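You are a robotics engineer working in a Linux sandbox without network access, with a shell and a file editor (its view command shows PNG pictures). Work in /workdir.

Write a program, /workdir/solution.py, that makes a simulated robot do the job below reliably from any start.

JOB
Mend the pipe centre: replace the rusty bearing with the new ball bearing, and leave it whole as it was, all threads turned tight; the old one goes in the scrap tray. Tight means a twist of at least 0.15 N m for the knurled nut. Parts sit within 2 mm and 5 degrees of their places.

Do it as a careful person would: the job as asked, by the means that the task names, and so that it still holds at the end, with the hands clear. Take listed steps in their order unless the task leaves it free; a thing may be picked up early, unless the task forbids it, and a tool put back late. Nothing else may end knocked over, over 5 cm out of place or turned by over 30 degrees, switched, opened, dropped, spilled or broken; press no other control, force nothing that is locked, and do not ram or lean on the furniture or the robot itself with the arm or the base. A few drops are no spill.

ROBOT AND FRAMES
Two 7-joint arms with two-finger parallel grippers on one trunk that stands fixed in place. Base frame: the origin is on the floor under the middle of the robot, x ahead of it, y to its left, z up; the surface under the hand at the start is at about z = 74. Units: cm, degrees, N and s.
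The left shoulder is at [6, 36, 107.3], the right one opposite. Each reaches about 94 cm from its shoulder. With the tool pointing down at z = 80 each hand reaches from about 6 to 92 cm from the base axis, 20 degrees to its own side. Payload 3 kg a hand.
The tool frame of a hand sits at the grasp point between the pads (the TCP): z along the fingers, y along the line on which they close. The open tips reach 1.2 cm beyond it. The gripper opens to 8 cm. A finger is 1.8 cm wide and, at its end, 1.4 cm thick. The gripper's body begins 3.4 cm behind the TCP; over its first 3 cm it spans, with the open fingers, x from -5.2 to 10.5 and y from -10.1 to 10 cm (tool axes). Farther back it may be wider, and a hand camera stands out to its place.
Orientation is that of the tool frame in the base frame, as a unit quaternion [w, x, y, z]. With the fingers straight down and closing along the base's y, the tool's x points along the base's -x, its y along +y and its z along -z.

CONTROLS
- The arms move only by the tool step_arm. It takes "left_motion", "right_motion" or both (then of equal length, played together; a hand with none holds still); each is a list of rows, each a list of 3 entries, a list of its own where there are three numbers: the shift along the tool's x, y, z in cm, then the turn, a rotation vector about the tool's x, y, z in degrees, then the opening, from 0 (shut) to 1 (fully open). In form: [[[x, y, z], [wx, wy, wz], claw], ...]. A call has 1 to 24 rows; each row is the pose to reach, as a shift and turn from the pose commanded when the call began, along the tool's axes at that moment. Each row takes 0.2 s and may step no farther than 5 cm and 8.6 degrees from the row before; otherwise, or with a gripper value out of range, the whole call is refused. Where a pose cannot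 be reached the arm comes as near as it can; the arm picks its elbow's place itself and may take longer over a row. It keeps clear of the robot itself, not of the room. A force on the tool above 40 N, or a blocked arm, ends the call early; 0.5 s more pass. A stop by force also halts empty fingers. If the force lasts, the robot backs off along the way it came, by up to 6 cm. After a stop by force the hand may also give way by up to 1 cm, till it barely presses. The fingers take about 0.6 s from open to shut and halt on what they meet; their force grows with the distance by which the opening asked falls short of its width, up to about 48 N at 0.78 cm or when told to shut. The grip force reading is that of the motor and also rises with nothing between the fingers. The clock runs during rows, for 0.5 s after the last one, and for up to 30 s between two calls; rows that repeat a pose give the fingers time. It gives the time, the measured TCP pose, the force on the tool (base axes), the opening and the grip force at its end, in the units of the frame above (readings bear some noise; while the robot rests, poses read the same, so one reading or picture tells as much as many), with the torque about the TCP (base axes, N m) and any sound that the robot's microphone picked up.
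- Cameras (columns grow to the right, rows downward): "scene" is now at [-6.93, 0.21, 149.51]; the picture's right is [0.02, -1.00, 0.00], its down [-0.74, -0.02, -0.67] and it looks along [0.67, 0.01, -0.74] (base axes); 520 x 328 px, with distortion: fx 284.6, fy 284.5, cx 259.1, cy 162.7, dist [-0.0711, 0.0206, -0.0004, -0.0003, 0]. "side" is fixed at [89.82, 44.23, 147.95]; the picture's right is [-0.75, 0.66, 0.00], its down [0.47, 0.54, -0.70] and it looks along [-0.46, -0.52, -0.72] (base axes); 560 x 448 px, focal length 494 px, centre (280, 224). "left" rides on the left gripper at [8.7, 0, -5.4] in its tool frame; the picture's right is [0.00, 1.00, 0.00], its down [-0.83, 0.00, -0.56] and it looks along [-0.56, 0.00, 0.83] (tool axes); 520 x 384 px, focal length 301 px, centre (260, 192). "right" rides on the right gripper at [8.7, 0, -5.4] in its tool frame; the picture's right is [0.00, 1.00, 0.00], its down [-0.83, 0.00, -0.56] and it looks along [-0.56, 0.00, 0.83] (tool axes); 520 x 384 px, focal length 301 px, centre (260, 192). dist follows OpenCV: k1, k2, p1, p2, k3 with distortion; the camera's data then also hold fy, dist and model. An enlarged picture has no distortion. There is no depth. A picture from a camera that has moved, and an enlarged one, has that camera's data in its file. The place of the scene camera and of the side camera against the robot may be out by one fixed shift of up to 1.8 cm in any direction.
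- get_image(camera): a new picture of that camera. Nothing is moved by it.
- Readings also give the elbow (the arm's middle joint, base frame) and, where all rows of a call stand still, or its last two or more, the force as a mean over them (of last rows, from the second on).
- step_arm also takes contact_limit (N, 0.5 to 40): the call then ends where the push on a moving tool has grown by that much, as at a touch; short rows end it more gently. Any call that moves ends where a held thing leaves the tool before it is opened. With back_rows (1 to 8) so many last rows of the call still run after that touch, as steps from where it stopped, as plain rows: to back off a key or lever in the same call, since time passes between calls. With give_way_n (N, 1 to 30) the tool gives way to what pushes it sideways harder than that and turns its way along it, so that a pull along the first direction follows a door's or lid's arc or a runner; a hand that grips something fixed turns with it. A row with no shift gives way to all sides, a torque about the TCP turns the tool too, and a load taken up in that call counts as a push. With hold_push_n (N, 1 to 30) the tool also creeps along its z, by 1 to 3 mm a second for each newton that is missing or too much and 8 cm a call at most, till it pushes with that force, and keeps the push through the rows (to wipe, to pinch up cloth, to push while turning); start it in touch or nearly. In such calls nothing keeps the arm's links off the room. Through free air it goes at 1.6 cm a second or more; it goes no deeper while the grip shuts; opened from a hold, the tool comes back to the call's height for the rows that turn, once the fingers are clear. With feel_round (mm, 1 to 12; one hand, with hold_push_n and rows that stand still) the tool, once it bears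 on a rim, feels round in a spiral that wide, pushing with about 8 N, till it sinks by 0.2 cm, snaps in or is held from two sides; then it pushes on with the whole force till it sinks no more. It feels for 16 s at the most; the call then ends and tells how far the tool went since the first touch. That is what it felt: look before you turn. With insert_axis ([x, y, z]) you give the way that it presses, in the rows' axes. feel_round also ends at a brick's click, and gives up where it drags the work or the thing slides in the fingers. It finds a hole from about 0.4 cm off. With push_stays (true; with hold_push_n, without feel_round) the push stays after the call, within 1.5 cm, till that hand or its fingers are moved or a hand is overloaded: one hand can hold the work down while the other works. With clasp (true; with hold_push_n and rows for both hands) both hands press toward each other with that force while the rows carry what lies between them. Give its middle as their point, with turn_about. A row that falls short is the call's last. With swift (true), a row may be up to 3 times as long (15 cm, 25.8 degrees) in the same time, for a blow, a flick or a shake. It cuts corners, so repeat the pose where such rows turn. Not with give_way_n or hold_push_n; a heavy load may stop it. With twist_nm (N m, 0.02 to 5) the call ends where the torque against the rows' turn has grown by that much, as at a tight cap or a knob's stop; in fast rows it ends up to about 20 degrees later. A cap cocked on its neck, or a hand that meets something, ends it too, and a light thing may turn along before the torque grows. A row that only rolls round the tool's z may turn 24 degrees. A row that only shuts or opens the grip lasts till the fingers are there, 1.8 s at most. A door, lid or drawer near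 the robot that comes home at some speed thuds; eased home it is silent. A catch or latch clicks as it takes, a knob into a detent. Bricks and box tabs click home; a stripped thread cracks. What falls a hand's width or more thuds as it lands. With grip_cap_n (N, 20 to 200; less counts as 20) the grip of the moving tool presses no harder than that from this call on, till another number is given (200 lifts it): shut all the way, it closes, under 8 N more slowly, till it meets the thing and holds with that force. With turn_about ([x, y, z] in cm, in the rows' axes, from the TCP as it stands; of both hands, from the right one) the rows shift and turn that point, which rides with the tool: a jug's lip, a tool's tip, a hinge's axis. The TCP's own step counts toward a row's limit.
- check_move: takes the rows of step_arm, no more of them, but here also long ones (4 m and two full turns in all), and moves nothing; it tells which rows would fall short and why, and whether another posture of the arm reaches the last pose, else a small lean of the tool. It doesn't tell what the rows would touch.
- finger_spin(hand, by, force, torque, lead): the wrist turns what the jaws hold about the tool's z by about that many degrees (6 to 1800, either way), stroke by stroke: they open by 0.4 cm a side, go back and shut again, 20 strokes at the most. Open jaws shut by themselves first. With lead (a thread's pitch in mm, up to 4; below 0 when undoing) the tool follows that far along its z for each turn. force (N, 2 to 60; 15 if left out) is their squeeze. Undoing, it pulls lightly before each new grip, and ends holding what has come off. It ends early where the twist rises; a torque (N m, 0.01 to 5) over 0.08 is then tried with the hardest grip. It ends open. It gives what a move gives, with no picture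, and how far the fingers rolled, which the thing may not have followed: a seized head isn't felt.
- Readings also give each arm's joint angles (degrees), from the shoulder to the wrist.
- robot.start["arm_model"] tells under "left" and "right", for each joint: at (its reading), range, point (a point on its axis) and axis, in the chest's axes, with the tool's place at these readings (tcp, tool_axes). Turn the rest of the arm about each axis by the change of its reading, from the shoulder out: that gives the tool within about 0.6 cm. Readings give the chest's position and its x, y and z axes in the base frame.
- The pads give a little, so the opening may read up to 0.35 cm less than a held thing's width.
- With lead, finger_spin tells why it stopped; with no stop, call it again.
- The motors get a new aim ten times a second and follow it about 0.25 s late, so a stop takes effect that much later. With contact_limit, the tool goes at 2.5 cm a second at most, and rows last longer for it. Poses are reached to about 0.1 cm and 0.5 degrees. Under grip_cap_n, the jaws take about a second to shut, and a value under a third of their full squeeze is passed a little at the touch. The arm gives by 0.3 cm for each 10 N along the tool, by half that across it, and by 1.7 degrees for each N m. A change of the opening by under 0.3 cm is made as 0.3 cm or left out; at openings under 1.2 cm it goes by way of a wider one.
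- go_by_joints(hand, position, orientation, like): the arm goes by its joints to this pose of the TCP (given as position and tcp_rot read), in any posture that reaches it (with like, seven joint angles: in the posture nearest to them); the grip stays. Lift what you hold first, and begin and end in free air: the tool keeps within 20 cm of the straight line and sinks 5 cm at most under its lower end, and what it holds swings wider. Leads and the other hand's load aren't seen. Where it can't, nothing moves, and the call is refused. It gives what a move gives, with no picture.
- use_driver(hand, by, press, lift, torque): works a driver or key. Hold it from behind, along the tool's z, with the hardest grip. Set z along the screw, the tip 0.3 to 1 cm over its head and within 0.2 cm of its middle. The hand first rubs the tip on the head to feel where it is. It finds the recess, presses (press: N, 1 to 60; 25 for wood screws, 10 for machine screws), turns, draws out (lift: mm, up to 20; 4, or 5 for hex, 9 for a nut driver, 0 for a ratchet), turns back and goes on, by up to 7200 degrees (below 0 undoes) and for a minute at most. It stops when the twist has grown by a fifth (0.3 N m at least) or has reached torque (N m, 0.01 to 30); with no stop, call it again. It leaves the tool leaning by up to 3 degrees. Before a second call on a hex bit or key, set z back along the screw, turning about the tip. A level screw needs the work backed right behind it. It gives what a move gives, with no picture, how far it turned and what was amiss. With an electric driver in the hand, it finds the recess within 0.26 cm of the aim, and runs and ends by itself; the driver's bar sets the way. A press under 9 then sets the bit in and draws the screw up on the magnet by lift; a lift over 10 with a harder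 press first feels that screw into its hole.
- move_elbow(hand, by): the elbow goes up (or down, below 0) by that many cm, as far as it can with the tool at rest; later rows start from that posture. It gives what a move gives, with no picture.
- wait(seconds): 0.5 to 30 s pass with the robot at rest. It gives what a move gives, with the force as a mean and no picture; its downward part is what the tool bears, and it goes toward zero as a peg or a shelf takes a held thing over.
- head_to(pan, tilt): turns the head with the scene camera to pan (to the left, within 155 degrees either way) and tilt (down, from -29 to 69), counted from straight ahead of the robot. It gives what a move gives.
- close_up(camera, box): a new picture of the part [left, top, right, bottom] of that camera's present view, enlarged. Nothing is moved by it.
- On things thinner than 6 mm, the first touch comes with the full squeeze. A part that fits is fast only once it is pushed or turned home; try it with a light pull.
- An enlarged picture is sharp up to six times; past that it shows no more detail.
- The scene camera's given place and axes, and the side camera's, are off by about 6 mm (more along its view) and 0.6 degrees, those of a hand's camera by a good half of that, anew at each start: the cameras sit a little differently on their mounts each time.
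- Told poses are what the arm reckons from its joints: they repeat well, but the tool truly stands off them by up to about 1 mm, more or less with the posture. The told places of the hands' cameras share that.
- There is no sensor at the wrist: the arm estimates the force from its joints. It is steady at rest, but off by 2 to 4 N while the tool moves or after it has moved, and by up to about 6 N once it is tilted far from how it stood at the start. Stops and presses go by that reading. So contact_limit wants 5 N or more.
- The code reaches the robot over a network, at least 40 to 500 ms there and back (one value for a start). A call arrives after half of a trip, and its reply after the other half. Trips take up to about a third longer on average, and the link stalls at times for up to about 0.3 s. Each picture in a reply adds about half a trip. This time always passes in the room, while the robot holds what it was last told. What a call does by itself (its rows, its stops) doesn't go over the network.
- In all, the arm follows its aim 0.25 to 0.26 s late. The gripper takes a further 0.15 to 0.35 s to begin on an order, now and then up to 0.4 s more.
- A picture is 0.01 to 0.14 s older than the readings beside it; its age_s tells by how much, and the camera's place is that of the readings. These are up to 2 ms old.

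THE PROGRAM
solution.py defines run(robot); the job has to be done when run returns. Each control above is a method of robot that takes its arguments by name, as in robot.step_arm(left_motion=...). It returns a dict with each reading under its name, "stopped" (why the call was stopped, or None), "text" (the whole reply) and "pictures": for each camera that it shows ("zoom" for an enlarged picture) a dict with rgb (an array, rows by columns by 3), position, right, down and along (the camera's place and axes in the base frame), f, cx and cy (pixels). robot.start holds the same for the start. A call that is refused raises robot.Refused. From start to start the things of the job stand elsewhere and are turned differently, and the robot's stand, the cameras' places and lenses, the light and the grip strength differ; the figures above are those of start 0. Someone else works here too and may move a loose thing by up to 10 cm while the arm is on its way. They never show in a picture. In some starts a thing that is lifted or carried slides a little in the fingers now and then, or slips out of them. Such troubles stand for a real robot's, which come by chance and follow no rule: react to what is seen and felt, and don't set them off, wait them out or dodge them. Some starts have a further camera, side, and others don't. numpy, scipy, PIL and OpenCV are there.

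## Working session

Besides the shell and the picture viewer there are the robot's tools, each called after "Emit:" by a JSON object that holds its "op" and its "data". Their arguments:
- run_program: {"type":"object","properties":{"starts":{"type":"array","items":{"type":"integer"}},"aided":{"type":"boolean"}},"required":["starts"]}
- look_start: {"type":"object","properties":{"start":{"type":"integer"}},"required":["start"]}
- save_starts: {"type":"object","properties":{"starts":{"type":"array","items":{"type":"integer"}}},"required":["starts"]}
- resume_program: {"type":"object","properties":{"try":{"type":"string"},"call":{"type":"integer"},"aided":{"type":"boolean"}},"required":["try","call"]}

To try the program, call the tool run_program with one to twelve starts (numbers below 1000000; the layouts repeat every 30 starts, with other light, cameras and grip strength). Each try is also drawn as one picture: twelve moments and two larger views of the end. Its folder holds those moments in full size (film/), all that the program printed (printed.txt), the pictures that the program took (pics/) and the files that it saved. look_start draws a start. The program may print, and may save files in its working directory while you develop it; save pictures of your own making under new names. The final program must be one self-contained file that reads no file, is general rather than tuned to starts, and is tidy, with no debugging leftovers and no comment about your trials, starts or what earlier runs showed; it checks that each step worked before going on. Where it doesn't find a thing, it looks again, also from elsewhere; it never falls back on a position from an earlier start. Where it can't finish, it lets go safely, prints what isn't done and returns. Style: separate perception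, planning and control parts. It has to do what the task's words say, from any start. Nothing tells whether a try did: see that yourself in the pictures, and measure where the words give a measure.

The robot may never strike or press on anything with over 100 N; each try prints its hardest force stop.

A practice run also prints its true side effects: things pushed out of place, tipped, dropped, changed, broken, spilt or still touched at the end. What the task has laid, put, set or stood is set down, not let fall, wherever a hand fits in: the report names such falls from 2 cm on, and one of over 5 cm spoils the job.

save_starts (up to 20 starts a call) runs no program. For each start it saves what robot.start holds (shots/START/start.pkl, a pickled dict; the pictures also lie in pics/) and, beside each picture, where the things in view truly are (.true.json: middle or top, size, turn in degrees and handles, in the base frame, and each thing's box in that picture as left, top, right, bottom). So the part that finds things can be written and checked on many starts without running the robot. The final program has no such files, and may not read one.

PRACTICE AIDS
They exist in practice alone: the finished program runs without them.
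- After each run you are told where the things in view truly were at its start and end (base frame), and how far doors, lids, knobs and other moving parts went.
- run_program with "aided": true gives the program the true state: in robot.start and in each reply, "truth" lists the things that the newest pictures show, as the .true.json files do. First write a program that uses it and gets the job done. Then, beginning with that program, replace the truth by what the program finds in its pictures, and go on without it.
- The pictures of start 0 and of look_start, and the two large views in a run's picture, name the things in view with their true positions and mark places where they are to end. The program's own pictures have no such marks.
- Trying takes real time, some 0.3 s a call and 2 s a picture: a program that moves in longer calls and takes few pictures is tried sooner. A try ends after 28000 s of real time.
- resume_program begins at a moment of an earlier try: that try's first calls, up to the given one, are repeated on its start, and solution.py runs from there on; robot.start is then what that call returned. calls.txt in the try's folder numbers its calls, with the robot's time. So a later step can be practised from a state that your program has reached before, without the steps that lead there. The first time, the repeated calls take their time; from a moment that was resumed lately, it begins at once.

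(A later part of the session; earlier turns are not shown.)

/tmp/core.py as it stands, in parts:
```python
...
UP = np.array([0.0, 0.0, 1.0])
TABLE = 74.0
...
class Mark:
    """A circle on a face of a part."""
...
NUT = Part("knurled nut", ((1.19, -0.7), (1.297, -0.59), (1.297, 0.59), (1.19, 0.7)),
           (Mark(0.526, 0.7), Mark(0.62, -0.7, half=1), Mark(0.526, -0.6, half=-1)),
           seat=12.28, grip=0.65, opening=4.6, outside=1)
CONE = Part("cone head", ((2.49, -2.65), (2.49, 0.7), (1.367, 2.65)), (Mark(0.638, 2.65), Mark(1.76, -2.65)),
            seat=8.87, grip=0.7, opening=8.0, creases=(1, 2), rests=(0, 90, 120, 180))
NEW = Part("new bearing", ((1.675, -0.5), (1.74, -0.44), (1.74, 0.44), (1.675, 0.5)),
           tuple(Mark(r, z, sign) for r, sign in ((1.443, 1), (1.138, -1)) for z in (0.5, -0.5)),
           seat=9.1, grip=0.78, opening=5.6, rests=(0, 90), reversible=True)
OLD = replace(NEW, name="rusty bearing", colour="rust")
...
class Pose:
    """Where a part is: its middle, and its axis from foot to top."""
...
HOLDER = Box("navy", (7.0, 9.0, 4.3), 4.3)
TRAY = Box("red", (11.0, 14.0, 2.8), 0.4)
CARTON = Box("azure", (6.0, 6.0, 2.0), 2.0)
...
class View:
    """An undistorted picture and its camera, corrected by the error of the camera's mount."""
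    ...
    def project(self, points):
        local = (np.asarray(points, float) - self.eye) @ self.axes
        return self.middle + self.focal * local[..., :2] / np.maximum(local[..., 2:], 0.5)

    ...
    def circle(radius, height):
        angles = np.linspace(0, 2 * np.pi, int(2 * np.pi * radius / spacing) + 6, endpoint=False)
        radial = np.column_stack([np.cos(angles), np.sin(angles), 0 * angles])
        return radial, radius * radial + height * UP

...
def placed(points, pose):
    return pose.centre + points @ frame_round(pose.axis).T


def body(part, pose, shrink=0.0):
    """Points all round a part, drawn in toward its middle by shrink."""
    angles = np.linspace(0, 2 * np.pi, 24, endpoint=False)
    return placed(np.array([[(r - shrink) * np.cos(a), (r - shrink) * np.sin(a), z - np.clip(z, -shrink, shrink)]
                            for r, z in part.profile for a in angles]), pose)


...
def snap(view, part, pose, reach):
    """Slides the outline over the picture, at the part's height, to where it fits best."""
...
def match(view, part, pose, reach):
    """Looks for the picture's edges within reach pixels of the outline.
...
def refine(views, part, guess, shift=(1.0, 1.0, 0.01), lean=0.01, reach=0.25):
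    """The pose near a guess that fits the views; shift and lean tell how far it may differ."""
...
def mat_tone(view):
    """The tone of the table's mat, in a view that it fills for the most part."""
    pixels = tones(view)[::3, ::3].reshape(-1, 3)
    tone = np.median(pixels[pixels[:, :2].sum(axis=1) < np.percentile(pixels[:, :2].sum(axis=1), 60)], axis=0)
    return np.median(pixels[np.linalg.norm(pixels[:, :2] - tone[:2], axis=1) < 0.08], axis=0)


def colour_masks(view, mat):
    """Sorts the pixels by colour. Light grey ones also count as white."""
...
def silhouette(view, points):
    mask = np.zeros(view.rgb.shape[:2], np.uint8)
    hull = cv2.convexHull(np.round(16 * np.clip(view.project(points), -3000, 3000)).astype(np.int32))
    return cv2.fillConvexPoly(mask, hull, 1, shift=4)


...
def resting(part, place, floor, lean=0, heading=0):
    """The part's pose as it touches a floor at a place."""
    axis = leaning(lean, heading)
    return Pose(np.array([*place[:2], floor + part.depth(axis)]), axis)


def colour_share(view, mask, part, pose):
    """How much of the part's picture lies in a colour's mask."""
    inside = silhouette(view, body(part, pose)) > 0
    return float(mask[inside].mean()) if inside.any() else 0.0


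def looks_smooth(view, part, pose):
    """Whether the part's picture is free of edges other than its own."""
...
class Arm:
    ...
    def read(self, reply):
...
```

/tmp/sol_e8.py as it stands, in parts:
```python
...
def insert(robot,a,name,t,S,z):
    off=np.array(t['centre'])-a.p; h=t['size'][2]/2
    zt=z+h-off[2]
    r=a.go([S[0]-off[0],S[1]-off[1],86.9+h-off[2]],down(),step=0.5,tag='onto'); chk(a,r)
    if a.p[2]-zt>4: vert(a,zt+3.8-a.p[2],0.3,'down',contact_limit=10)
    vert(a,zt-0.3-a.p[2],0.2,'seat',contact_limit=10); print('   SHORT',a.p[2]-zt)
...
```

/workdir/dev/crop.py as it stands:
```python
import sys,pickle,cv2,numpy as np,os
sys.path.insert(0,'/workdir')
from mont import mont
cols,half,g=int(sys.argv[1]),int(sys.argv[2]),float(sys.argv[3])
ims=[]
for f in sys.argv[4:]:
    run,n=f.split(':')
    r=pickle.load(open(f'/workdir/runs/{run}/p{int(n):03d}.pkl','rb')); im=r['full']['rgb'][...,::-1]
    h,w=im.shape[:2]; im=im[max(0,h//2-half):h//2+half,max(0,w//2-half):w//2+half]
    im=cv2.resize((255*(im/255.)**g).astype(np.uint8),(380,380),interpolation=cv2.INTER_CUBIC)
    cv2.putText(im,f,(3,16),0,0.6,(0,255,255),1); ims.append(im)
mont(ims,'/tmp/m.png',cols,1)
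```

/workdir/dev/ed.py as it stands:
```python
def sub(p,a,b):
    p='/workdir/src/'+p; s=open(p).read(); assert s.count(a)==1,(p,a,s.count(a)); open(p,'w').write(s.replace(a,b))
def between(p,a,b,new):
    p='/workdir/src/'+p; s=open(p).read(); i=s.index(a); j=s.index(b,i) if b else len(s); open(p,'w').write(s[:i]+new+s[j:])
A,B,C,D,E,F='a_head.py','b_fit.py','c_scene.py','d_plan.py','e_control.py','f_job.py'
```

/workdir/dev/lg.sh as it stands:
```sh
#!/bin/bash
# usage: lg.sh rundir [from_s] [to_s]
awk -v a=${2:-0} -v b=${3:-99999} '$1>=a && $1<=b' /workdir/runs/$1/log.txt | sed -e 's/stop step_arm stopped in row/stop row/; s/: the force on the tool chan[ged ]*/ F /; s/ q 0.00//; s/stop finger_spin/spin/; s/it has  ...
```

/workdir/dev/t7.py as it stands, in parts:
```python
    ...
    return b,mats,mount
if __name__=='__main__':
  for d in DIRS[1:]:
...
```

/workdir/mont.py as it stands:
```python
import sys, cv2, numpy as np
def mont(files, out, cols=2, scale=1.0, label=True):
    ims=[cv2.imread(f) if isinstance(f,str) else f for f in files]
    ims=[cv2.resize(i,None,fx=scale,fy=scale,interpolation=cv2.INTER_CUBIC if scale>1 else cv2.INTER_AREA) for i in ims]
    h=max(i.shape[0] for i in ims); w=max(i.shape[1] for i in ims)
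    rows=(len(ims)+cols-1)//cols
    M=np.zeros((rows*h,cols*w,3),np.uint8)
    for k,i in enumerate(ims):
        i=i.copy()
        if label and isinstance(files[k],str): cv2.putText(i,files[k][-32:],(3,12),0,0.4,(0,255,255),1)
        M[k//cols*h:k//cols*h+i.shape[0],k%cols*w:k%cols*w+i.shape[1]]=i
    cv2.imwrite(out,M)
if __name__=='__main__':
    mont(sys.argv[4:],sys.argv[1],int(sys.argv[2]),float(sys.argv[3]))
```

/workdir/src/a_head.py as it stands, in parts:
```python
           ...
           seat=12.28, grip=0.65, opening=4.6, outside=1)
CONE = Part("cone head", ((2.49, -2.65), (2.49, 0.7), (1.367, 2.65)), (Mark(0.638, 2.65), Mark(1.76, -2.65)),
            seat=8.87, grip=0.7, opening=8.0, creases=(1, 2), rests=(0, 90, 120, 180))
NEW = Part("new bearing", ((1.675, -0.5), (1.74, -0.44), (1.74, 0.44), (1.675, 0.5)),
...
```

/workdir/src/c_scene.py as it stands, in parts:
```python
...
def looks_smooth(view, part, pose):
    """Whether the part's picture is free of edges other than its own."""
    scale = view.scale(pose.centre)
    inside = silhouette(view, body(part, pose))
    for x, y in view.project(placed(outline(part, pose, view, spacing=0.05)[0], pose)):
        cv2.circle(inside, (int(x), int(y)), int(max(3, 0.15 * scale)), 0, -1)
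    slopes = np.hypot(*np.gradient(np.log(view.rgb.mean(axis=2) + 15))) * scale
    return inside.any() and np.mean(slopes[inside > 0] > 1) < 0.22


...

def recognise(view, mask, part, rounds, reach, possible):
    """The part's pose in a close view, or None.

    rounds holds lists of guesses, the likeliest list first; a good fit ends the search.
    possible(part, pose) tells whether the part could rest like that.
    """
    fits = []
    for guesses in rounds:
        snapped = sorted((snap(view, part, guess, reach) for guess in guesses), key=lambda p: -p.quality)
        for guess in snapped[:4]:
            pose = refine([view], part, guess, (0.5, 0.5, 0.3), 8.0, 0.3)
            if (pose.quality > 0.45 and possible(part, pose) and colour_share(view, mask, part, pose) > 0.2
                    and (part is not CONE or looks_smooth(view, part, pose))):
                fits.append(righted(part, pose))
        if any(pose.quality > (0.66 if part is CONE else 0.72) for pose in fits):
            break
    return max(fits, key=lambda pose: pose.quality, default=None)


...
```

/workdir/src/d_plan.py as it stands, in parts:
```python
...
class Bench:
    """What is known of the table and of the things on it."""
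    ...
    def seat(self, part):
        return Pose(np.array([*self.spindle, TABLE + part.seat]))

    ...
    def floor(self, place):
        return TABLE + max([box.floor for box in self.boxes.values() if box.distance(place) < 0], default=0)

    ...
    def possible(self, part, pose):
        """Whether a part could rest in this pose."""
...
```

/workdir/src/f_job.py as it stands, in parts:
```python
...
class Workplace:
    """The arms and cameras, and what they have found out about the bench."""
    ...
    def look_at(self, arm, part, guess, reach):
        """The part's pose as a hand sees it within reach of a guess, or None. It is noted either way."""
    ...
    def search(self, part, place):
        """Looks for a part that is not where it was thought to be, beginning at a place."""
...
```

Emit:
{"op": "run_program", "data": {"starts": [1,10,7,8], "aided": true}}

```text
start 1: the program ran to its end; ended at 897 s after 300 calls; force stops 0; side effects: none; picture: runs/021_start1/film.png
truly, at the start (base frame, cm): ball bearing middle [55.2, -10.2, 76.5], turned -79.0 degrees; cone head middle [62.0, 0.0, 82.8], turned -90.0 degrees; knurled nut middle [62.0, 0.0, 86.3], turned -90.0 degrees; scrap top [60.0, 25.0, 74.4], turned -87.0 degrees; scrap tray middle [60.0, 25.0, 75.4], turned -87.0 degrees; bearing carton middle [55.2, -10.2, 75.0], turned -85.0 degrees
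truly, at the end (base frame, cm): ball bearing middle [62.0, 0.0, 83.1], turned -93.0 degrees; cone head middle [62.0, 0.0, 82.8], turned -86.0 degrees; knurled nut middle [62.0, 0.0, 86.3], turned -147.0 degrees; rusty bearing middle [60.0, 24.7, 74.9], turned -78.0 degrees; scrap top [60.0, 25.0, 74.4], turned -87.0 degrees; scrap tray middle [60.0, 25.0, 75.4], turned -87.0 degrees
MODE nut2
Trying again: the knurled nut slipped out of the fingers.
Trying again: the cone head slipped out of the fingers.
probe trouble the knurled nut slipped out of the fingers
done
calls 300 pics 60 real 400 ['wist 0.55']

start 10: the program crashed; ended at 461 s after 170 calls; force stops 0; side effects: none; picture: runs/021_start10/film.png
truly, at the start (base frame, cm): ball bearing middle [45.2, -22.4, 76.5], turned -122.0 degrees; cone head middle [57.0, 0.0, 82.8], turned -90.0 degrees; knurled nut middle [57.0, 0.0, 86.3], turned -90.0 degrees; scrap top [55.0, 25.0, 74.4], turned -87.0 degrees; leaflet middle [76.9, -9.7, 87.3], turned -78.0 degrees; scrap tray middle [55.0, 25.0, 75.4], turned -87.0 degrees; bearing carton middle [45.2, -22.4, 75.0], turned -128.0 degrees; lid middle [92.0, -50.0, 89.3], turned -90.0 degrees
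truly, at the end (base frame, cm): ball bearing middle [57.0, -0.1, 80.9], turned -90.0 degrees; ball bearing middle [44.9, 7.9, 74.5], turned -122.0 degrees; cone head middle [47.0, -6.1, 76.7], turned -90.0 degrees; knurled nut middle [40.9, -0.1, 74.7], turned 75.0 degrees; rusty bearing middle [54.8, 24.8, 74.9], turned -90.0 degrees; scrap top [55.0, 25.0, 74.4], turned -87.0 degrees; scrap tray middle [55.0, 25.0, 75.4], turned -87.0 degrees; bearing carton middle [45.2, -22.4, 75.0], turned -128.0 degrees; leaflet middle [76.9, -9.7, 87.3], turned -78.0 degrees
MODE cone1 nut1 new1
calls 170 pics 42 real 222 []
Traceback (most recent call last):
  File "solution.py", line 1632, in run
    try: _run(_Robot(robot))
         ~~~~^^^^^^^^^^^^^^^
  File "solution.py", line 1674, in _run
    if f'new{k}' in m: job.bring(NEW,lambda:[job.fitter]); _tip(job,NEW,k)
                                                           ~~~~^^^^^^^^^^^
  File "solution.py", line 1649, in _tip
    yaw=next(y for y in yaws if all(cr(T.hand_points())<30 and arm.reaches(T) for T in (Target(pose.centre+0.3*UP,y,tl,part.opening).clear_of(TABLE) for tl in (30,-50))) or k)
StopIteration

start 7: the program ran to its end; ended at 906 s after 345 calls; force stops 0; side effects: none; picture: runs/021_start7/film.png
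truly, at the start (base frame, cm): ball bearing middle [60.6, -20.9, 76.5], turned -102.0 degrees; cone head middle [62.0, 0.0, 82.8], turned -90.0 degrees; knurled nut middle [62.0, 0.0, 86.3], turned -90.0 degrees; scrap top [60.0, 25.0, 74.4], turned -87.0 degrees; bearing carton middle [60.6, -20.9, 75.0], turned -108.0 degrees; scrap tray middle [60.0, 25.0, 75.4], turned -87.0 degrees; lid middle [97.0, -50.0, 89.3], turned -90.0 degrees; leaflet middle [91.0, 1.7, 87.3], turned -81.0 degrees
truly, at the end (base frame, cm): ball bearing middle [62.0, 0.0, 83.1], turned -105.0 degrees; cone head middle [62.0, 0.0, 82.8], turned -87.0 degrees; knurled nut middle [62.0, 0.0, 86.3], turned 74.0 degrees; rusty bearing middle [60.3, 25.2, 74.9], turned -82.0 degrees; scrap top [60.0, 25.0, 74.4], turned -87.0 degrees; scrap tray middle [60.0, 25.0, 75.4], turned -87.0 degrees; bearing carton middle [60.6, -20.9, 75.0], turned -108.0 degrees
MODE new2
Trying again: the cone head slipped out of the fingers.
tipped new bearing [39.5  16.49 75.74] lean 90.0 q 0.72 true [39.6, 16.5, 75.8] 90
tipped new bearing [39.44 16.58 74.5 ] lean 0.0 q 0.91 true [39.5, 16.5, 74.5] 180
Trying again: the cone head is not where it was.
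done
calls 345 pics 70 real 441 ['wist 0.59']

start 8: the program ran to its end; ended at 1037 s after 383 calls; force stops 0; side effects: none; picture: runs/021_start8/film.png
truly, at the start (base frame, cm): ball bearing middle [58.7, -14.2, 76.5], turned -107.0 degrees; cone head middle [57.0, 5.0, 82.8], turned -90.0 degrees; knurled nut middle [57.0, 5.0, 86.3], turned -90.0 degrees; scrap top [55.0, 30.0, 74.4], turned -87.0 degrees; leaflet middle [83.4, -8.0, 87.3], turned -99.0 degrees; bearing carton middle [58.7, -14.2, 75.0], turned -113.0 degrees; scrap tray middle [55.0, 30.0, 75.4], turned -87.0 degrees
truly, at the end (base frame, cm): ball bearing middle [57.0, 5.0, 83.1], turned -106.0 degrees; cone head middle [57.0, 5.0, 82.8], turned -76.0 degrees; knurled nut middle [57.0, 5.0, 86.3], turned 90.0 degrees; rusty bearing middle [55.3, 30.3, 74.9], turned -90.0 degrees; scrap top [55.0, 30.0, 74.4], turned -87.0 degrees; scrap tray middle [55.0, 30.0, 75.4], turned -87.0 degrees; bearing carton middle [58.7, -14.2, 75.0], turned -113.0 degrees
MODE cone2
tipped cone head [41.   -9.09 76.49] lean 90.0 q 0.78 true [41.0, -9.0, 76.5] 90
tipped cone head [40.51 -9.2  76.65] lean 180.0 q 0.70 true [40.6, -9.1, 76.6] 180
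Trying again: the cone head is not where it was.
Trying again: the cone head does not sit in the fingers as it should.
done
calls 383 pics 73 real 480 ['wist 0.22', 'wist 0.31']
```

```bash
cd /workdir; W=140 dev/lg.sh 021_start7 480 700 | grep -i new; echo; W=150 dev/lg.sh 021_start8 560 900; echo;  W=150 dev/lg.sh 021_start1 330 420
```

```text
 481.0 #193 p44 look r new [39.97 16.09 74.5 ] lean 0.0 q 0.90 true [40.0, 16.0, 74.5] 0 
 512.8 #209 p45 load new [0.3 0.01 1.18] [39.98 16.11 75.52] lean 81.0 true [39.9, 16.1, 75.8] 80
 524.6 #216 p46 look r new [39.5 16.49 75.74] lean 90.0 q 0.72 true [39.6, 16.5, 75.8] 90 
 529.6 #219 p47 look r new [39.48 16.54 75.74] lean 90.0 q 0.73 true [39.6, 16.5, 75.8] 90 
 566.8 #235 p48 load new [ 0.21 -0.03 0.3 ] [39.53 16.6 75.55] lean 10.1 true [39.5, 16.5, 75.5] 170
 578.7 #242 p49 look r new [39.44 16.58 74.5 ] lean 0.0 q 0.91 true [39.5, 16.5, 74.5] 180 
 581.4 #245 p50 look r new [39.46 16.68 74.5 ] lean 0.0 q 0.90 true [39.5, 16.5, 74.5] 180 
 588.3 #249 p51 look r new [39.49 16.61 74.5 ] lean 0.0 q 0.96 true [39.5, 16.5, 74.5] 180 
 597.4 #254 p51 took new 3.3 [68, 41, -10, 108, 13, 32, 50]
 603.4 #257 p52 load new [0.02 0.04 0.87] [62.02 0.05 89.17] lean 0.3 true [62.1, 0.0, 89.2] 180
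 612.3 #262 p53 load new [-0.01 0.02 0.84] [62.01 0.04 83.1 ] lean 0.3 true [62.0, 0.0, 83.1] 180
 616.0 #265 p54 look r new [61.95 0.05 83.15] lean 0.7 q 0.82 true [62.0, 0.0, 83.1] 180 

 584.1 #234 p49 look r cone [42.34 -9.18 76.81] lean 137.4 q 0.52 true [40.6, -9.1, 76.6] 180 
 584.1 #234 p49 search done cone
 596.8 #237 p50 look r cone [42.17 -9.08 76.87] lean 140.5 q 0.56 true [40.6, -9.1, 76.6] 180 
 596.8 #238 p50 target [41.55 -9.1 77.92] 1 -50 8.0
 624.0 #245 p50 took cone 4.97 [-110, -49, 135, 110, 46, 94, -5]
 631.7 #251 p52 look_at_load !! the cone does not sit in the fingers as it should
 641.2 #255 p53 stop row 6 (right hand) F [41.04, -8.96, 78.28] [-1.7, -0.5, -2.2] 4.97 
 658.1 #265 p55 look r cone [39.45 -9.21 76.49] lean 90.0 q 0.65 true [39.4, -9.2, 76.5] 90 
 658.1 #265 p55 search done cone
 663.5 #268 p56 look r cone [39.48 -9.23 76.49] lean 90.0 q 0.60 true [39.4, -9.2, 76.5] 90 
 663.5 #269 p56 target [38.51 -9.25 76.79] 1 -50 8.0
 683.0 #278 p56 took cone 4.83 [-106, -48, 134, 115, 49, 91, -5]
 689.4 #283 p58 load cone [-0.85 -0.06 -0.44] [41.78 -9.11 92.25] lean 40.6 true [41.8, -9.0, 92.3] 40
 689.4 #284 p58 target [40.45 -9. 76.26] 0 30 8.0
 704.2 #292 p59 load cone [-0.9 -0.03 -0.4 ] [41.05 -9.03 76.99] lean 10.4 true [41.1, -9.0, 77.0] 10
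 712.9 #298 p60 look r cone [40.83 -9.03 76.65] lean 0.0 q 0.82 true [40.9, -9.0, 76.7] 0 
 715.6 #302 p61 look r cone [40.87 -9.03 76.65] lean 0.0 q 0.77 true [40.9, -9.0, 76.7] 0 
 722.1 #306 p62 look r cone [40.82 -9.06 76.65] lean 0.0 q 0.62 true [40.9, -9.0, 76.7] 0 
 734.8 #311 p62 took cone 4.83 [-91, -27, 137, 144, 52, 24, 1]
 741.1 #314 p63 load cone [-0.05 -0.06 0.71] [57. 4.88 91.35] lean 0.2 true [57.0, 5.0, 91.4] 0
 753.1 #320 p64 load cone [ 0. -0.05 0.7 ] [56.96 4.94 82.86] lean 0.1 true [57.0, 5.0, 82.8] 0
 757.2 #323 p65 look r cone [56.94 4.92 82.82] lean 0.6 q 0.77 true [57.0, 5.0, 82.8] 0 
 760.9 #327 p66 look r nut [41.06 4.86 74.7 ] lean 0.0 q 0.94 true [41.1, 4.9, 74.7] 0 
 769.1 #332 p67 look r nut [41.02 4.88 74.7 ] lean 0.0 q 0.90 true [41.1, 4.9, 74.7] 0 
 778.7 #337 p67 took nut 2.52 [-88, -40, 141, 124, 50, 32, 15]
 784.2 #340 p68 load nut [-0.07 -0.17 0.61] [57.05 4.81 89.38] lean 0.5 true [57.1, 4.9, 89.4] 1
 790.9 #344 p68 stop row 8 (right hand) F [56.88, 4.94, 87.83] [-1.4, -1.4, 1.5] 2.52 
 792.5 #346 p69 load nut [-0.1 -0.03 0.7 ] [56.98 4.91 87.13] lean 0.1 true [57.0, 5.0, 87.2] 0
 857.6 #347 p69 spin [57.01, 4.96, 87.42] [-1.3, 1.4, -0.1] 3.95 990.0

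 357.3 # 68 p18 spin HARD 0.53 N m [61.99, -0.05, 87.96] [0.2, 1.3, -0.1] 3.97 -459.0
 361.1 # 71 p18 took nut 2.48 [5, 36, 32, 99, -24, 52, -93]
 365.4 # 74 p20 load nut [-0.09 0.01 0.85] [46.04 3.98 89.11] lean 0.6 true [46.0, 4.0, 89.1] 0
 378.2 # 81 p21 load nut [-0.06 0.01 0.8 ] [45.97 3.99 74.69] lean 0.3 true [46.0, 4.0, 74.7] 0
 382.0 # 84 p22 look r nut [45.94 3.99 74.7 ] lean 0.0 q 0.87 true [45.9, 4.0, 74.7] 0 
 387.4 # 88 p23 look r cone [62.03 -0.04 82.84] lean 0.8 q 0.80 true [62.0, 0.0, 82.8] 0 
 401.2 # 96 p23 stop row 8 (right hand): the held thing left the tool; [62.0, -0.01, 92.11] [0.7, 0.7, -0.1] 3.97 
 402.8 # 97 p23 take !! the cone slipped out of the fingers
 413.7 #103 p24 look r cone [62.01 -0.03 82.81] lean 0.8 q 0.77 true [62.0, 0.0, 82.8] 0 
 413.7 #103 p24 search done cone
 415.3 #106 p25 look r cone [61.99 -0.03 82.83] lean 0.9 q 0.79 true [62.0, 0.0, 82.8] 0 
```

```bash
cd /workdir; rm -f /tmp/m.png; python3 dev/crop.py 4 170 0.8 021_start7:44 021_start7:46 021_start7:49 021_start7:51 021_start8:47 021_start8:49 021_start8:50 021_start8:56; W=150 dev/lg.sh 021_start8 500 585
```

```text
 509.5 #200 p44 look r cone [40.97 -9.07 76.49] lean 90.0 q 0.74 true [41.0, -9.0, 76.5] 90 
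 539.7 #214 p44 stop row 8 (right hand) F [40.71, -9.07, 76.94] [-1.6, -1.2, -2.5] 5.0 
 541.3 #216 p45 load cone [0.03 0.06 0.35] [41. -9.12 76.73] lean 168.4 true [41.1, -9.1, 76.9] 170
 543.6 #218 p45 short right hand would fall short: row 8, 9, 10 (row 8: joint 7 at its end (1 is at the shoulder); short by 1.7 cm a
 543.6 #219 p45 target [41. -9.12 89.9 ] 45 0 8.0
 554.1 #223 p46 look r cone [40.51 -9.2 76.65] lean 180.0 q 0.70 true [40.6, -9.1, 76.6] 180 
 557.0 #226 p47 look r cone None true [40.6, -9.1, 76.6] 180 guess [40.51 -9.2 76.65]
 557.0 #226 p47 take !! the cone is not where it was
 584.1 #234 p49 look r cone [42.34 -9.18 76.81] lean 137.4 q 0.52 true [40.6, -9.1, 76.6] 180 
 584.1 #234 p49 search done cone
```

View /tmp/m.png

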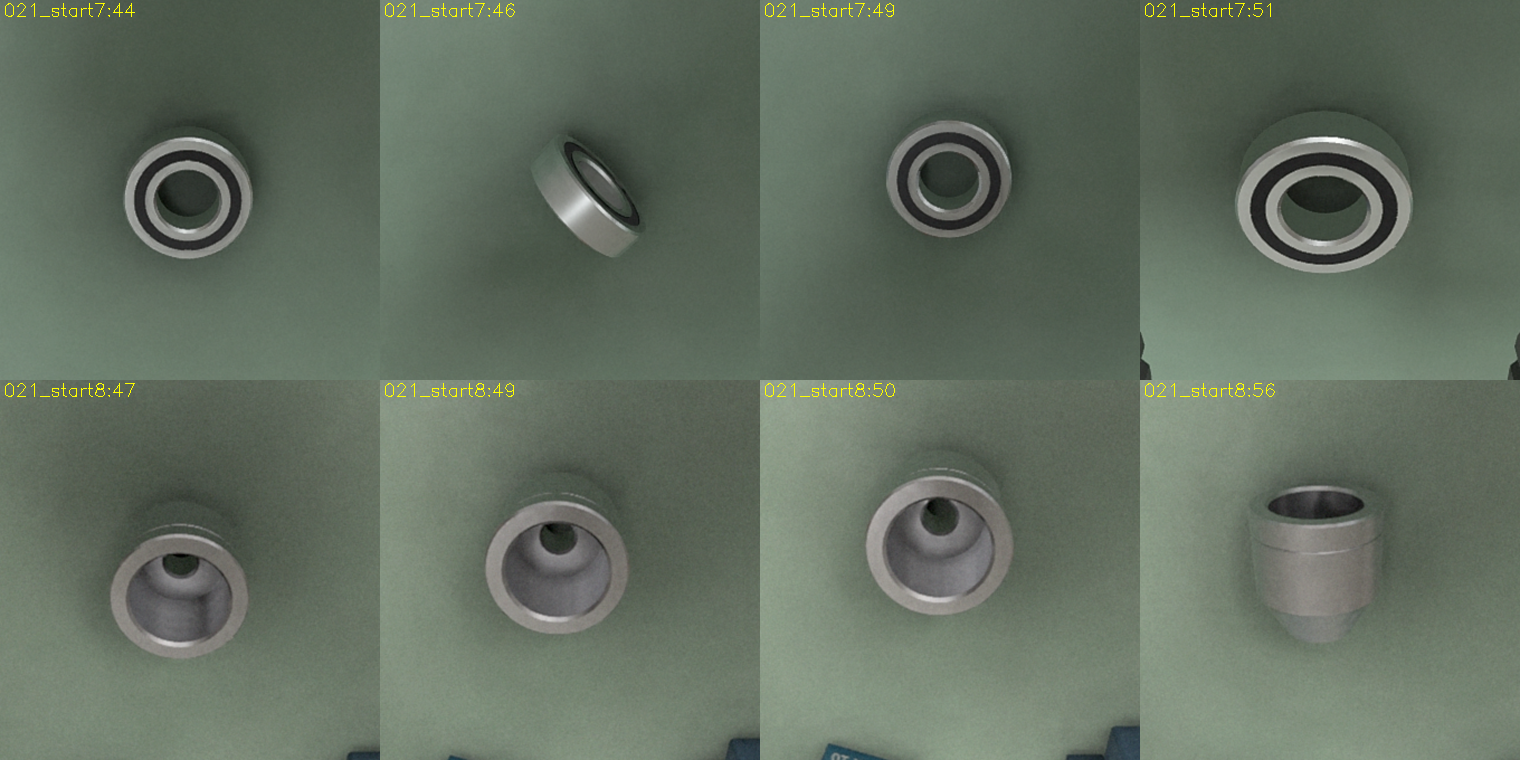

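```bash
cd /workdir; cat dev/ds.py; cat > /tmp/e.py <<'E'
exec(open('/workdir/dev/ed.py').read())
sub(A,"creases=(1, 2)","creases=(0, 1, 2)")
sub(C,'''    """Whether the part's picture is free of edges other than its own."""
    scale = view.scale(pose.centre)
    inside = silhouette(view, body(part, pose))
''','''    """Whether the part's picture is free of edges other than its own, its bores aside."""
    scale = view.scale(pose.centre)
    inside = silhouette(view, body(part, pose))
    for mark in part.marks:
        if mark.height * (view.eye - pose.centre) @ pose.axis > 0:
            inside[silhouette(view, body(replace(part, profile=((mark.radius, mark.height),)), pose)) > 0] = 0
''')
E
python3 /tmp/e.py
```

```text
exec(open('/workdir/dev/t.py').read())
import re
def samples(pattern,name,kinds=('look','load')):
    for d in sorted(glob.glob('/workdir/runs/'+pattern)):
        if not os.path.exists(d+'/log.txt'): continue
        mounts={}
        for l in open(d+'/log.txt'):
            m=re.search(r'cal (\w+) \[([^\]]*)\]',l)
            if m: mounts[m[1]]=np.array(m[2].split(),float)
            m=re.search(r'p(\d+) (look \w|load) '+name+r' (?:\[[^\]]*\] )?\[([^\]]*)\] lean ([\d.]+) q ([\d.]+) true \[([^\]]*)\] (\d+)',l)
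            if m and m[2][:4] in kinds:
                r=load(f'{d}/p{int(m[1]):03d}.pkl'); v=View(r['full'],mounts.get(r['side'],np.zeros(6)))
                yield d[14:]+':'+m[1],m[2][:4],v,np.array(m[3].split(),float),np.array(m[6].split(','),float),int(m[7])
```

```bash
cd /workdir; cat > dev/reg.py <<'E'
"""regression of look_at on logged pictures: reg.py PATTERN NAME [tilted]"""
import sys,re,glob,os,pickle,time,types
import numpy as np
np.set_printoptions(precision=2,suppress=True,linewidth=170)
exec(''.join(open(f).read() for f in sorted(glob.glob('/workdir/src/[a-f]_*.py'))))
PARTS={p.name:p for p in (NUT,CONE,NEW,OLD)}
def load(f): return pickle.load(open(f,'rb'))
def truth(r,part):
    name='ball bearing' if part is NEW else part.name
    c=[t for t in r['truth'] if t['name']==name and 'centre' in t and (part is not NEW or abs(t['centre'][2]-80.9)>0.15)]
    return c[0] if c else None
def looks(pattern):
    for d in sorted(glob.glob('/workdir/runs/'+pattern)):
        if not os.path.exists(d+'/log.txt'): continue
        mounts={};mats={};bench=None
        for l in open(d+'/log.txt'):
            m=re.search(r'p(\d+) cal (\w+) \[([^\]]*)\]',l)
            if m:
                mounts[m[2]]=np.array(m[3].split(),float)
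                for n in range(2,int(m[1])):
                    r=load(f'{d}/p{n:03d}.pkl')
                    if r['side']==m[2]: mats[m[2]]=mat_tone(View({**r['full'],'rgb':r['full']['rgb'][:272]})); break
            if ' survey {' in l:
                bx=eval(l[l.index('{'):l.index('}')+1],{'array':np.array})
                big=np.array([[0,-80],[120,-80],[120,80],[0,80]],np.float32)
                bench=Bench(big,big+np.float32([200,0]),None)
                bench.boxes={b.colour:replace(b,centre=bx[b.colour][0],yaw=bx[b.colour][1]) for b in (HOLDER,TRAY,CARTON) if b.colour in bx}
            m=re.search(r'p(\d+) look \w (\w+ \w+) (None|\[[^\]]*\])',l)
            if m and bench:
                r=load(f'{d}/p{int(m[1]):03d}.pkl'); g=re.search(r'guess \[([^\]]*)\]',l)
                guess=np.array((g[1] if g else m[3][1:-1]).split(),float)
                yield d[14:]+':'+m[1],PARTS[m[2]],View(r['full'],mounts[r['side']]),mats[r['side']],bench,guess,truth(r,PARTS[m[2]])
def look(part,view,mat,bench,guess,reach=2.0):
    w=Workplace.__new__(Workplace); w.bench=bench
    cam=types.SimpleNamespace(close=lambda *a:view,colours=lambda v:colour_masks(v,mat))
    return w.look_at(types.SimpleNamespace(camera=cam),part,guess,reach)
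if __name__=='__main__':
    rng=np.random.default_rng(1); n=bad=0; qs=[]
    for tag,part,view,mat,bench,guess,t in looks(sys.argv[1]):
        if sys.argv[2] not in part.name: continue
        if len(sys.argv)>3 and not (t and t['tilt']>5): continue
        if t and np.linalg.norm(guess[:2]-t['centre'][:2])>4: t=None
        on=np.linalg.norm(guess[:2]-bench.spindle)<0.8
        g=bench.seat(part) if on else resting(part,guess+[*rng.normal(0,.5,2),0],bench.floor(guess))
        t0=time.time(); p=look(part,view,mat,bench,g); n+=1
        ok=(p is None) if t is None else p is not None and np.linalg.norm(p.centre-t['centre'])<0.35 and min(abs(p.lean-t['tilt']),abs(180-p.lean-t['tilt']) if part.reversible else 999)<6
        if t is None and part is OLD and p is not None: ok=True
        if p and ok: qs.append(p.quality)
        if not ok or len(sys.argv)>3:
            bad+=not ok; print('ok ' if ok else 'BAD',tag,p and f'{p.centre} {p.lean:.0f} q{p.quality:.2f}',t and (t['centre'],t['tilt']),round(time.time()-t0,1))
    print(n,'looks',bad,'bad; q pct',np.percentile(qs,[0,5,50]))
E
python3 dev/reg.py '0[12][01789]_*' cone tilted & python3 dev/reg.py '02*' cone > /tmp/o2; wait; cat /tmp/o2
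```

```text
BAD 021_start8:49 [40.96 -9.16 78.32] 49 q0.62 ([40.6, -9.1, 76.6], 180) 5.3
BAD 021_start8:50 [42.27 -9.1  76.88] 136 q0.57 ([40.6, -9.1, 76.6], 180) 5.1
64 looks 2 bad; q pct [0.51 0.61 0.77]Traceback (most recent call last):
  File "/workdir/dev/reg.py", line 39, in <module>
    for tag,part,view,mat,bench,guess,t in looks(sys.argv[1]):
                                           ~~~~~^^^^^^^^^^^^^
  File "/workdir/dev/reg.py", line 32, in looks
    yield d[14:]+':'+m[1],PARTS[m[2]],View(r['full'],mounts[r['side']]),mats[r['side']],bench,guess,truth(r,PARTS[m[2]])
                                                     ~~~~~~^^^^^^^^^^^
KeyError: 'left'
```

```bash
cd /workdir; sed -i "s/            if m and bench:/            if m and bench and len(mats)==2:/" dev/reg.py; cat > /tmp/t.py <<'E'
import sys; sys.argv=['x']; __name__='lib'
exec(open('/workdir/dev/reg.py').read())
sys.path.insert(0,'/workdir'); from mont import mont
def draw(view,part,pose,txt=''):
    im=np.clip(view.rgb[...,::-1]**0.8*3.3,0,255).astype(np.uint8).copy()
    p,n,e,c=match(view,part,pose,2.0); px=view.project(placed(p,pose))
    for a,b,k,nn in zip(px,e,c,n):
        cv2.circle(im,(int(a[0]*16),int(a[1]*16)),20,(0,255,0) if k and abs((a-b)@nn)<1.3 else (0,0,255),-1,cv2.LINE_AA,4)
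    cv2.putText(im,txt,(3,16),0,0.55,(0,255,255),1); return im
ims=[]
for tag,part,view,mat,bench,guess,t in looks('021_start8'):
    if t and t['tilt']>170 and part is CONE:
        g=Pose(np.array(t['centre']),-UP); p=refine([view],part,g,(0.5,0.5,0.3),8.0,0.3)
        print(tag,p,p.lean,looks_smooth(view,part,p),bench.possible(part,p),colour_share(view,colour_masks(view,mat)['grey'],part,p), snap(view,part,g,2.0))
        ims.append(draw(view,part,p,tag))
mont(ims,'/tmp/m.png',2,1.4)
E
rm -f /tmp/m.png; python3 /tmp/t.py
```

```text
021_start8:46 Pose(centre=array([40.6 , -9.14, 76.51]), axis=array([ 0.01, -0.  , -1.  ]), quality=0.7653429602888087) 179.4591607526901 True True 0.774987621136026 Pose(centre=array([40.54, -9.16, 76.6 ]), axis=array([-0., -0., -1.]), quality=0.6702213280760444)
021_start8:47 Pose(centre=array([40.57, -9.13, 76.46]), axis=array([ 0.01,  0.01, -1.  ]), quality=0.5323741007194245) 179.04204977043173 True True 0.770687792581923 Pose(centre=array([40.43, -9.1 , 76.6 ]), axis=array([-0., -0., -1.]), quality=0.47428427086556)
021_start8:49 Pose(centre=array([40.58, -9.18, 76.46]), axis=array([ 0., -0., -1.]), quality=0.572463768115942) 179.68036402190168 True True 0.7922166281126684 Pose(centre=array([40.52, -9.18, 76.6 ]), axis=array([-0., -0., -1.]), quality=0.49781629383818415)
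021_start8:50 Pose(centre=array([40.59, -9.16, 76.44]), axis=array([ 0.  , -0.01, -1.  ]), quality=0.5875912408759124) 179.310844451225 True True 0.8134568631316118 Pose(centre=array([40.44, -9.1 , 76.6 ]), axis=array([-0., -0., -1.]), quality=0.4949568887763365)
```

View /tmp/m.png

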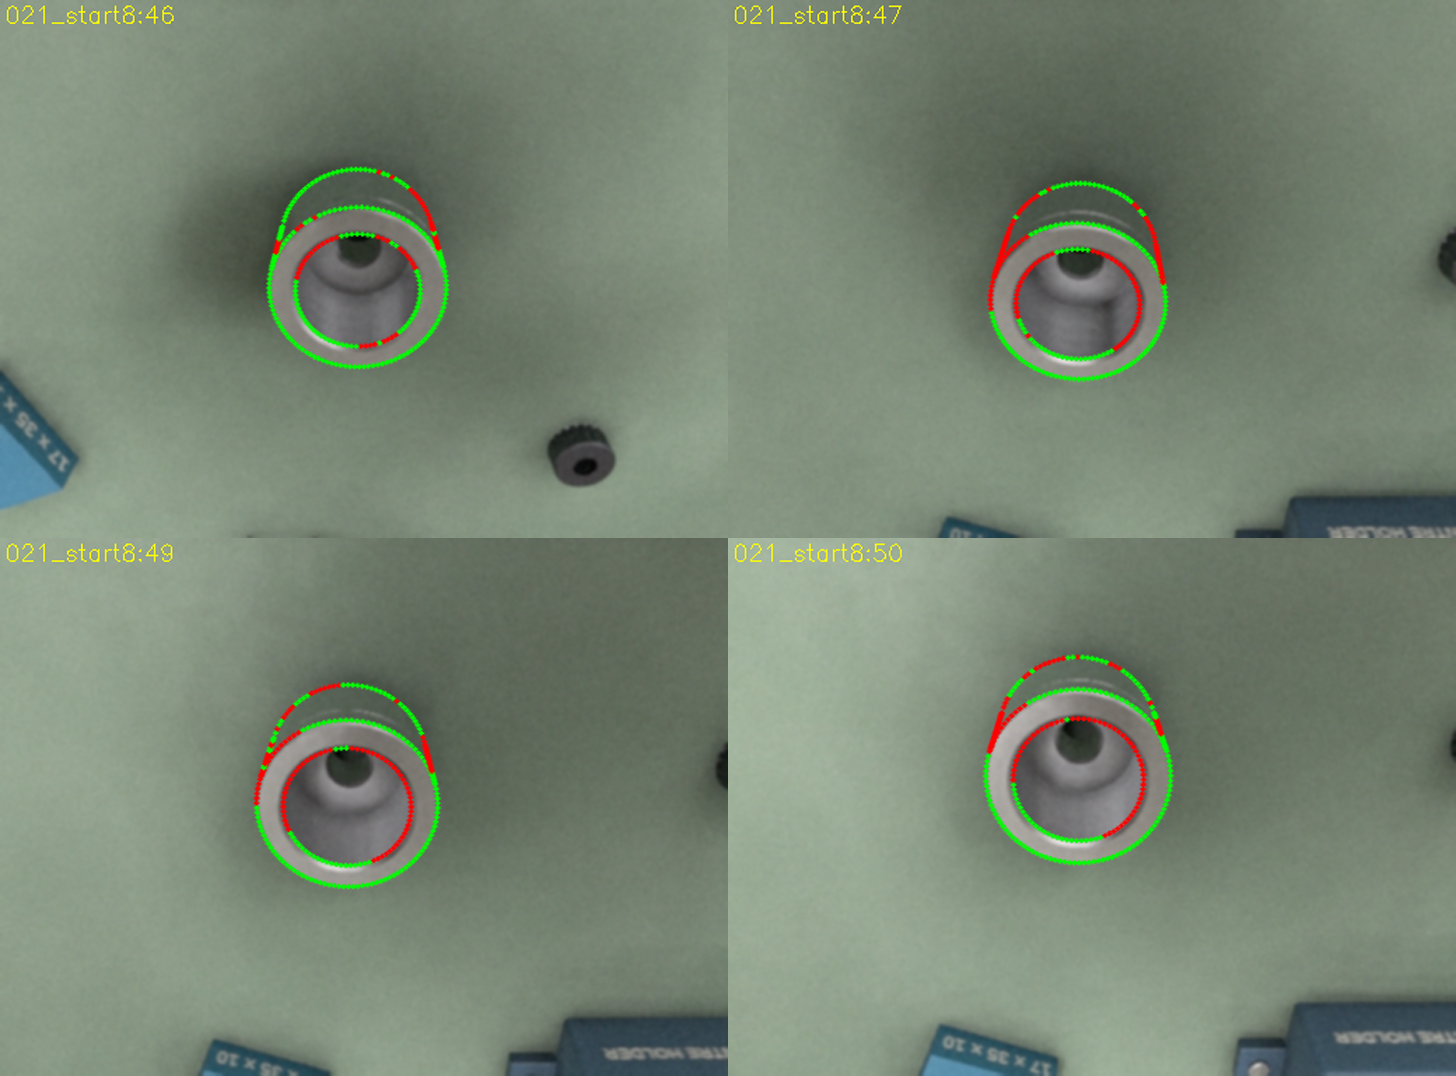

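```bash
cd /workdir; cat > /tmp/t.py <<'E'
import sys; sys.argv=['x']; __name__='lib'
exec(open('/workdir/dev/reg.py').read())
L=[x for x in looks('0[12]*') if x[1] is CONE and x[6] and x[6]['tilt']>60]
P=[look(*x[1:5],resting(CONE,x[5],TABLE)) if x[6]['tilt']<170 else Pose(np.array(x[6]['centre']),-UP) for x in L]
print([(x[0],x[6]['tilt'],p and round(p.lean)) for x,p in zip(L,P)])
for r in (1.76,1.82,1.86,1.9,1.94):
    part=replace(CONE,marks=(CONE.marks[0],Mark(r,-2.65)))
    print(r,np.array([refine([x[2]],part,p,(.5,.5,.3),8,.3).quality for x,p in zip(L,P) if p]))
E
python3 /tmp/t.py
```

```text
[('018_start14:40', 90, 90), ('018_start14:41', 90, 90), ('018_start14:42', 90, 90), ('018_start14:46', 120, 120), ('018_start14:47', 120, 120), ('018_start14:49', 120, 120), ('018_start14:50', 120, 120), ('018_start14:51', 120, 24), ('018_start14:52', 120, 22), ('018_start14:54', 90, 90), ('018_start14:55', 90, 90), ('018_start14:56', 90, 90), ('020_start4:58', 90, 90), ('020_start4:59', 90, 90), ('021_start8:43', 90, 90), ('021_start8:44', 90, 90), ('021_start8:46', 180, 180), ('021_start8:47', 180, 180), ('021_start8:49', 180, 180), ('021_start8:50', 180, 180), ('021_start8:55', 90, 90), ('021_start8:56', 90, 90)]
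1.76 [0.82 0.86 0.78 0.82 0.68 0.69 0.71 0.59 0.61 0.66 0.67 0.68 0.66 0.64 0.81 0.74 0.77 0.53 0.57 0.59 0.62 0.63]
1.82 [0.82 0.86 0.66 0.79 0.74 0.81 0.73 0.59 0.61 0.66 0.64 0.68 0.66 0.59 0.81 0.74 0.8  0.6  0.64 0.69 0.65 0.62]
1.86 [0.82 0.86 0.58 0.73 0.69 0.72 0.7  0.59 0.61 0.64 0.64 0.68 0.64 0.59 0.81 0.74 0.68 0.57 0.6  0.64 0.62 0.6 ]
1.9 [0.82 0.86 0.57 0.7  0.69 0.75 0.7  0.59 0.61 0.62 0.61 0.68 0.64 0.59 0.81 0.74 0.69 0.64 0.71 0.76 0.6  0.56]
1.94 [0.82 0.86 0.62 0.76 0.65 0.63 0.72 0.59 0.61 0.6  0.58 0.68 0.6  0.6  0.81 0.74 0.65 0.72 0.76 0.78 0.57 0.53]
```

```bash
cd /workdir; cat > /tmp/e.py <<'E'
exec(open('/workdir/dev/ed.py').read())
sub(A,"Mark(1.76, -2.65)","Mark(1.82, -2.65)")
sub(C,"    return max(fits, key=lambda pose: pose.quality, default=None)",'''    return max(fits, key=lambda pose: pose.quality - 0.1 * propped(part, pose), default=None)''')
sub(C,"def recognise(",'''def propped(part, pose):
    """Whether the part could not stay in this pose without something to lean on."""
    return all(abs(pose.lean - rest) > 10 for rest in part.rests)


def recognise(''')
E
python3 /tmp/e.py; python3 dev/reg.py '0[12][01789]_*' cone tilted | grep -v '^ok'; rm -f /tmp/m.png; python3 dev/crop.py 4 190 0.8 018_start14:49 018_start14:50 018_start14:51 018_start14:52;  W=150 dev/lg.sh 018_start14 | grep 'p4[5-9]\|p5[0-6]'
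```

```text
BAD 018_start14:51 [37.93  7.67 77.18] 22 q0.55 ([39.5, 7.8, 76.5], 120) 4.6
BAD 021_start8:49 [42.41 -9.16 76.75] 135 q0.59 ([40.6, -9.1, 76.6], 180) 6.1
22 looks 2 bad; q pct [0.46 0.47 0.66]
 461.3 #179 p45 load cone [-1.07 -0.09 0.36] [37.07 7.94 77.3 ] lean 67.9 true [36.9, 8.0, 77.3] 66
 462.9 #181 p45 target [37.07 7.94 89.9 ] 45 0 8.0
 470.3 #185 p46 look r cone [38.87 7.78 76.67] lean 87.2 q 0.46 true [39.5, 7.8, 76.5] 120 
 478.0 #188 p47 look r cone None true [39.5, 7.8, 76.5] 120 guess [38.87 7.78 76.67]
 478.0 #188 p47 take !! the cone is not where it was
 489.9 #194 p49 look r cone [37.93 7.72 77.63] lean 53.7 q 0.48 true [39.5, 7.8, 76.5] 120 
 489.9 #194 p49 search done cone
 496.8 #197 p50 look r cone [37.91 7.7 77.66] lean 53.5 q 0.47 true [39.5, 7.8, 76.5] 120 
 496.8 #198 p50 target [38.69 7.72 77.38] 2 0 8.0
 508.3 #201 p51 look r cone [37.92 7.71 77.09] lean 19.3 q 0.59 true [39.5, 7.8, 76.5] 120 
 508.3 #202 p51 target [37.92 7.71 77.79] 3 0 8.0
 511.7 #204 p52 look r cone [37.92 7.7 77.08] lean 22.2 q 0.59 true [39.5, 7.8, 76.5] 120 
 521.5 #209 p52 stop row 6 (right hand): the held thing left the tool; [37.94, 7.71, 84.95] [0.1, 0.7, -1.4] 3.33 
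 523.2 #210 p52 take !! the cone slipped out of the fingers
 532.4 #218 p54 look r cone [36.3 8.4 76.35] lean 88.7 q 0.70 true [36.1, 8.5, 76.5] 90 
 532.4 #218 p54 search done cone
 537.3 #221 p55 look r cone [36.28 8.37 76.36] lean 88.7 q 0.69 true [36.1, 8.5, 76.5] 90 
 537.3 #222 p55 target [35.3 8.42 76.64] 177 0 8.0
 549.6 #227 p56 look r cone [36.14 8.44 76.43] lean 89.4 q 0.68 true [36.1, 8.5, 76.5] 90 
 561.0 #232 p56 took cone 4.92 [29, 12, 28, 131, -9, 39, -114]
```

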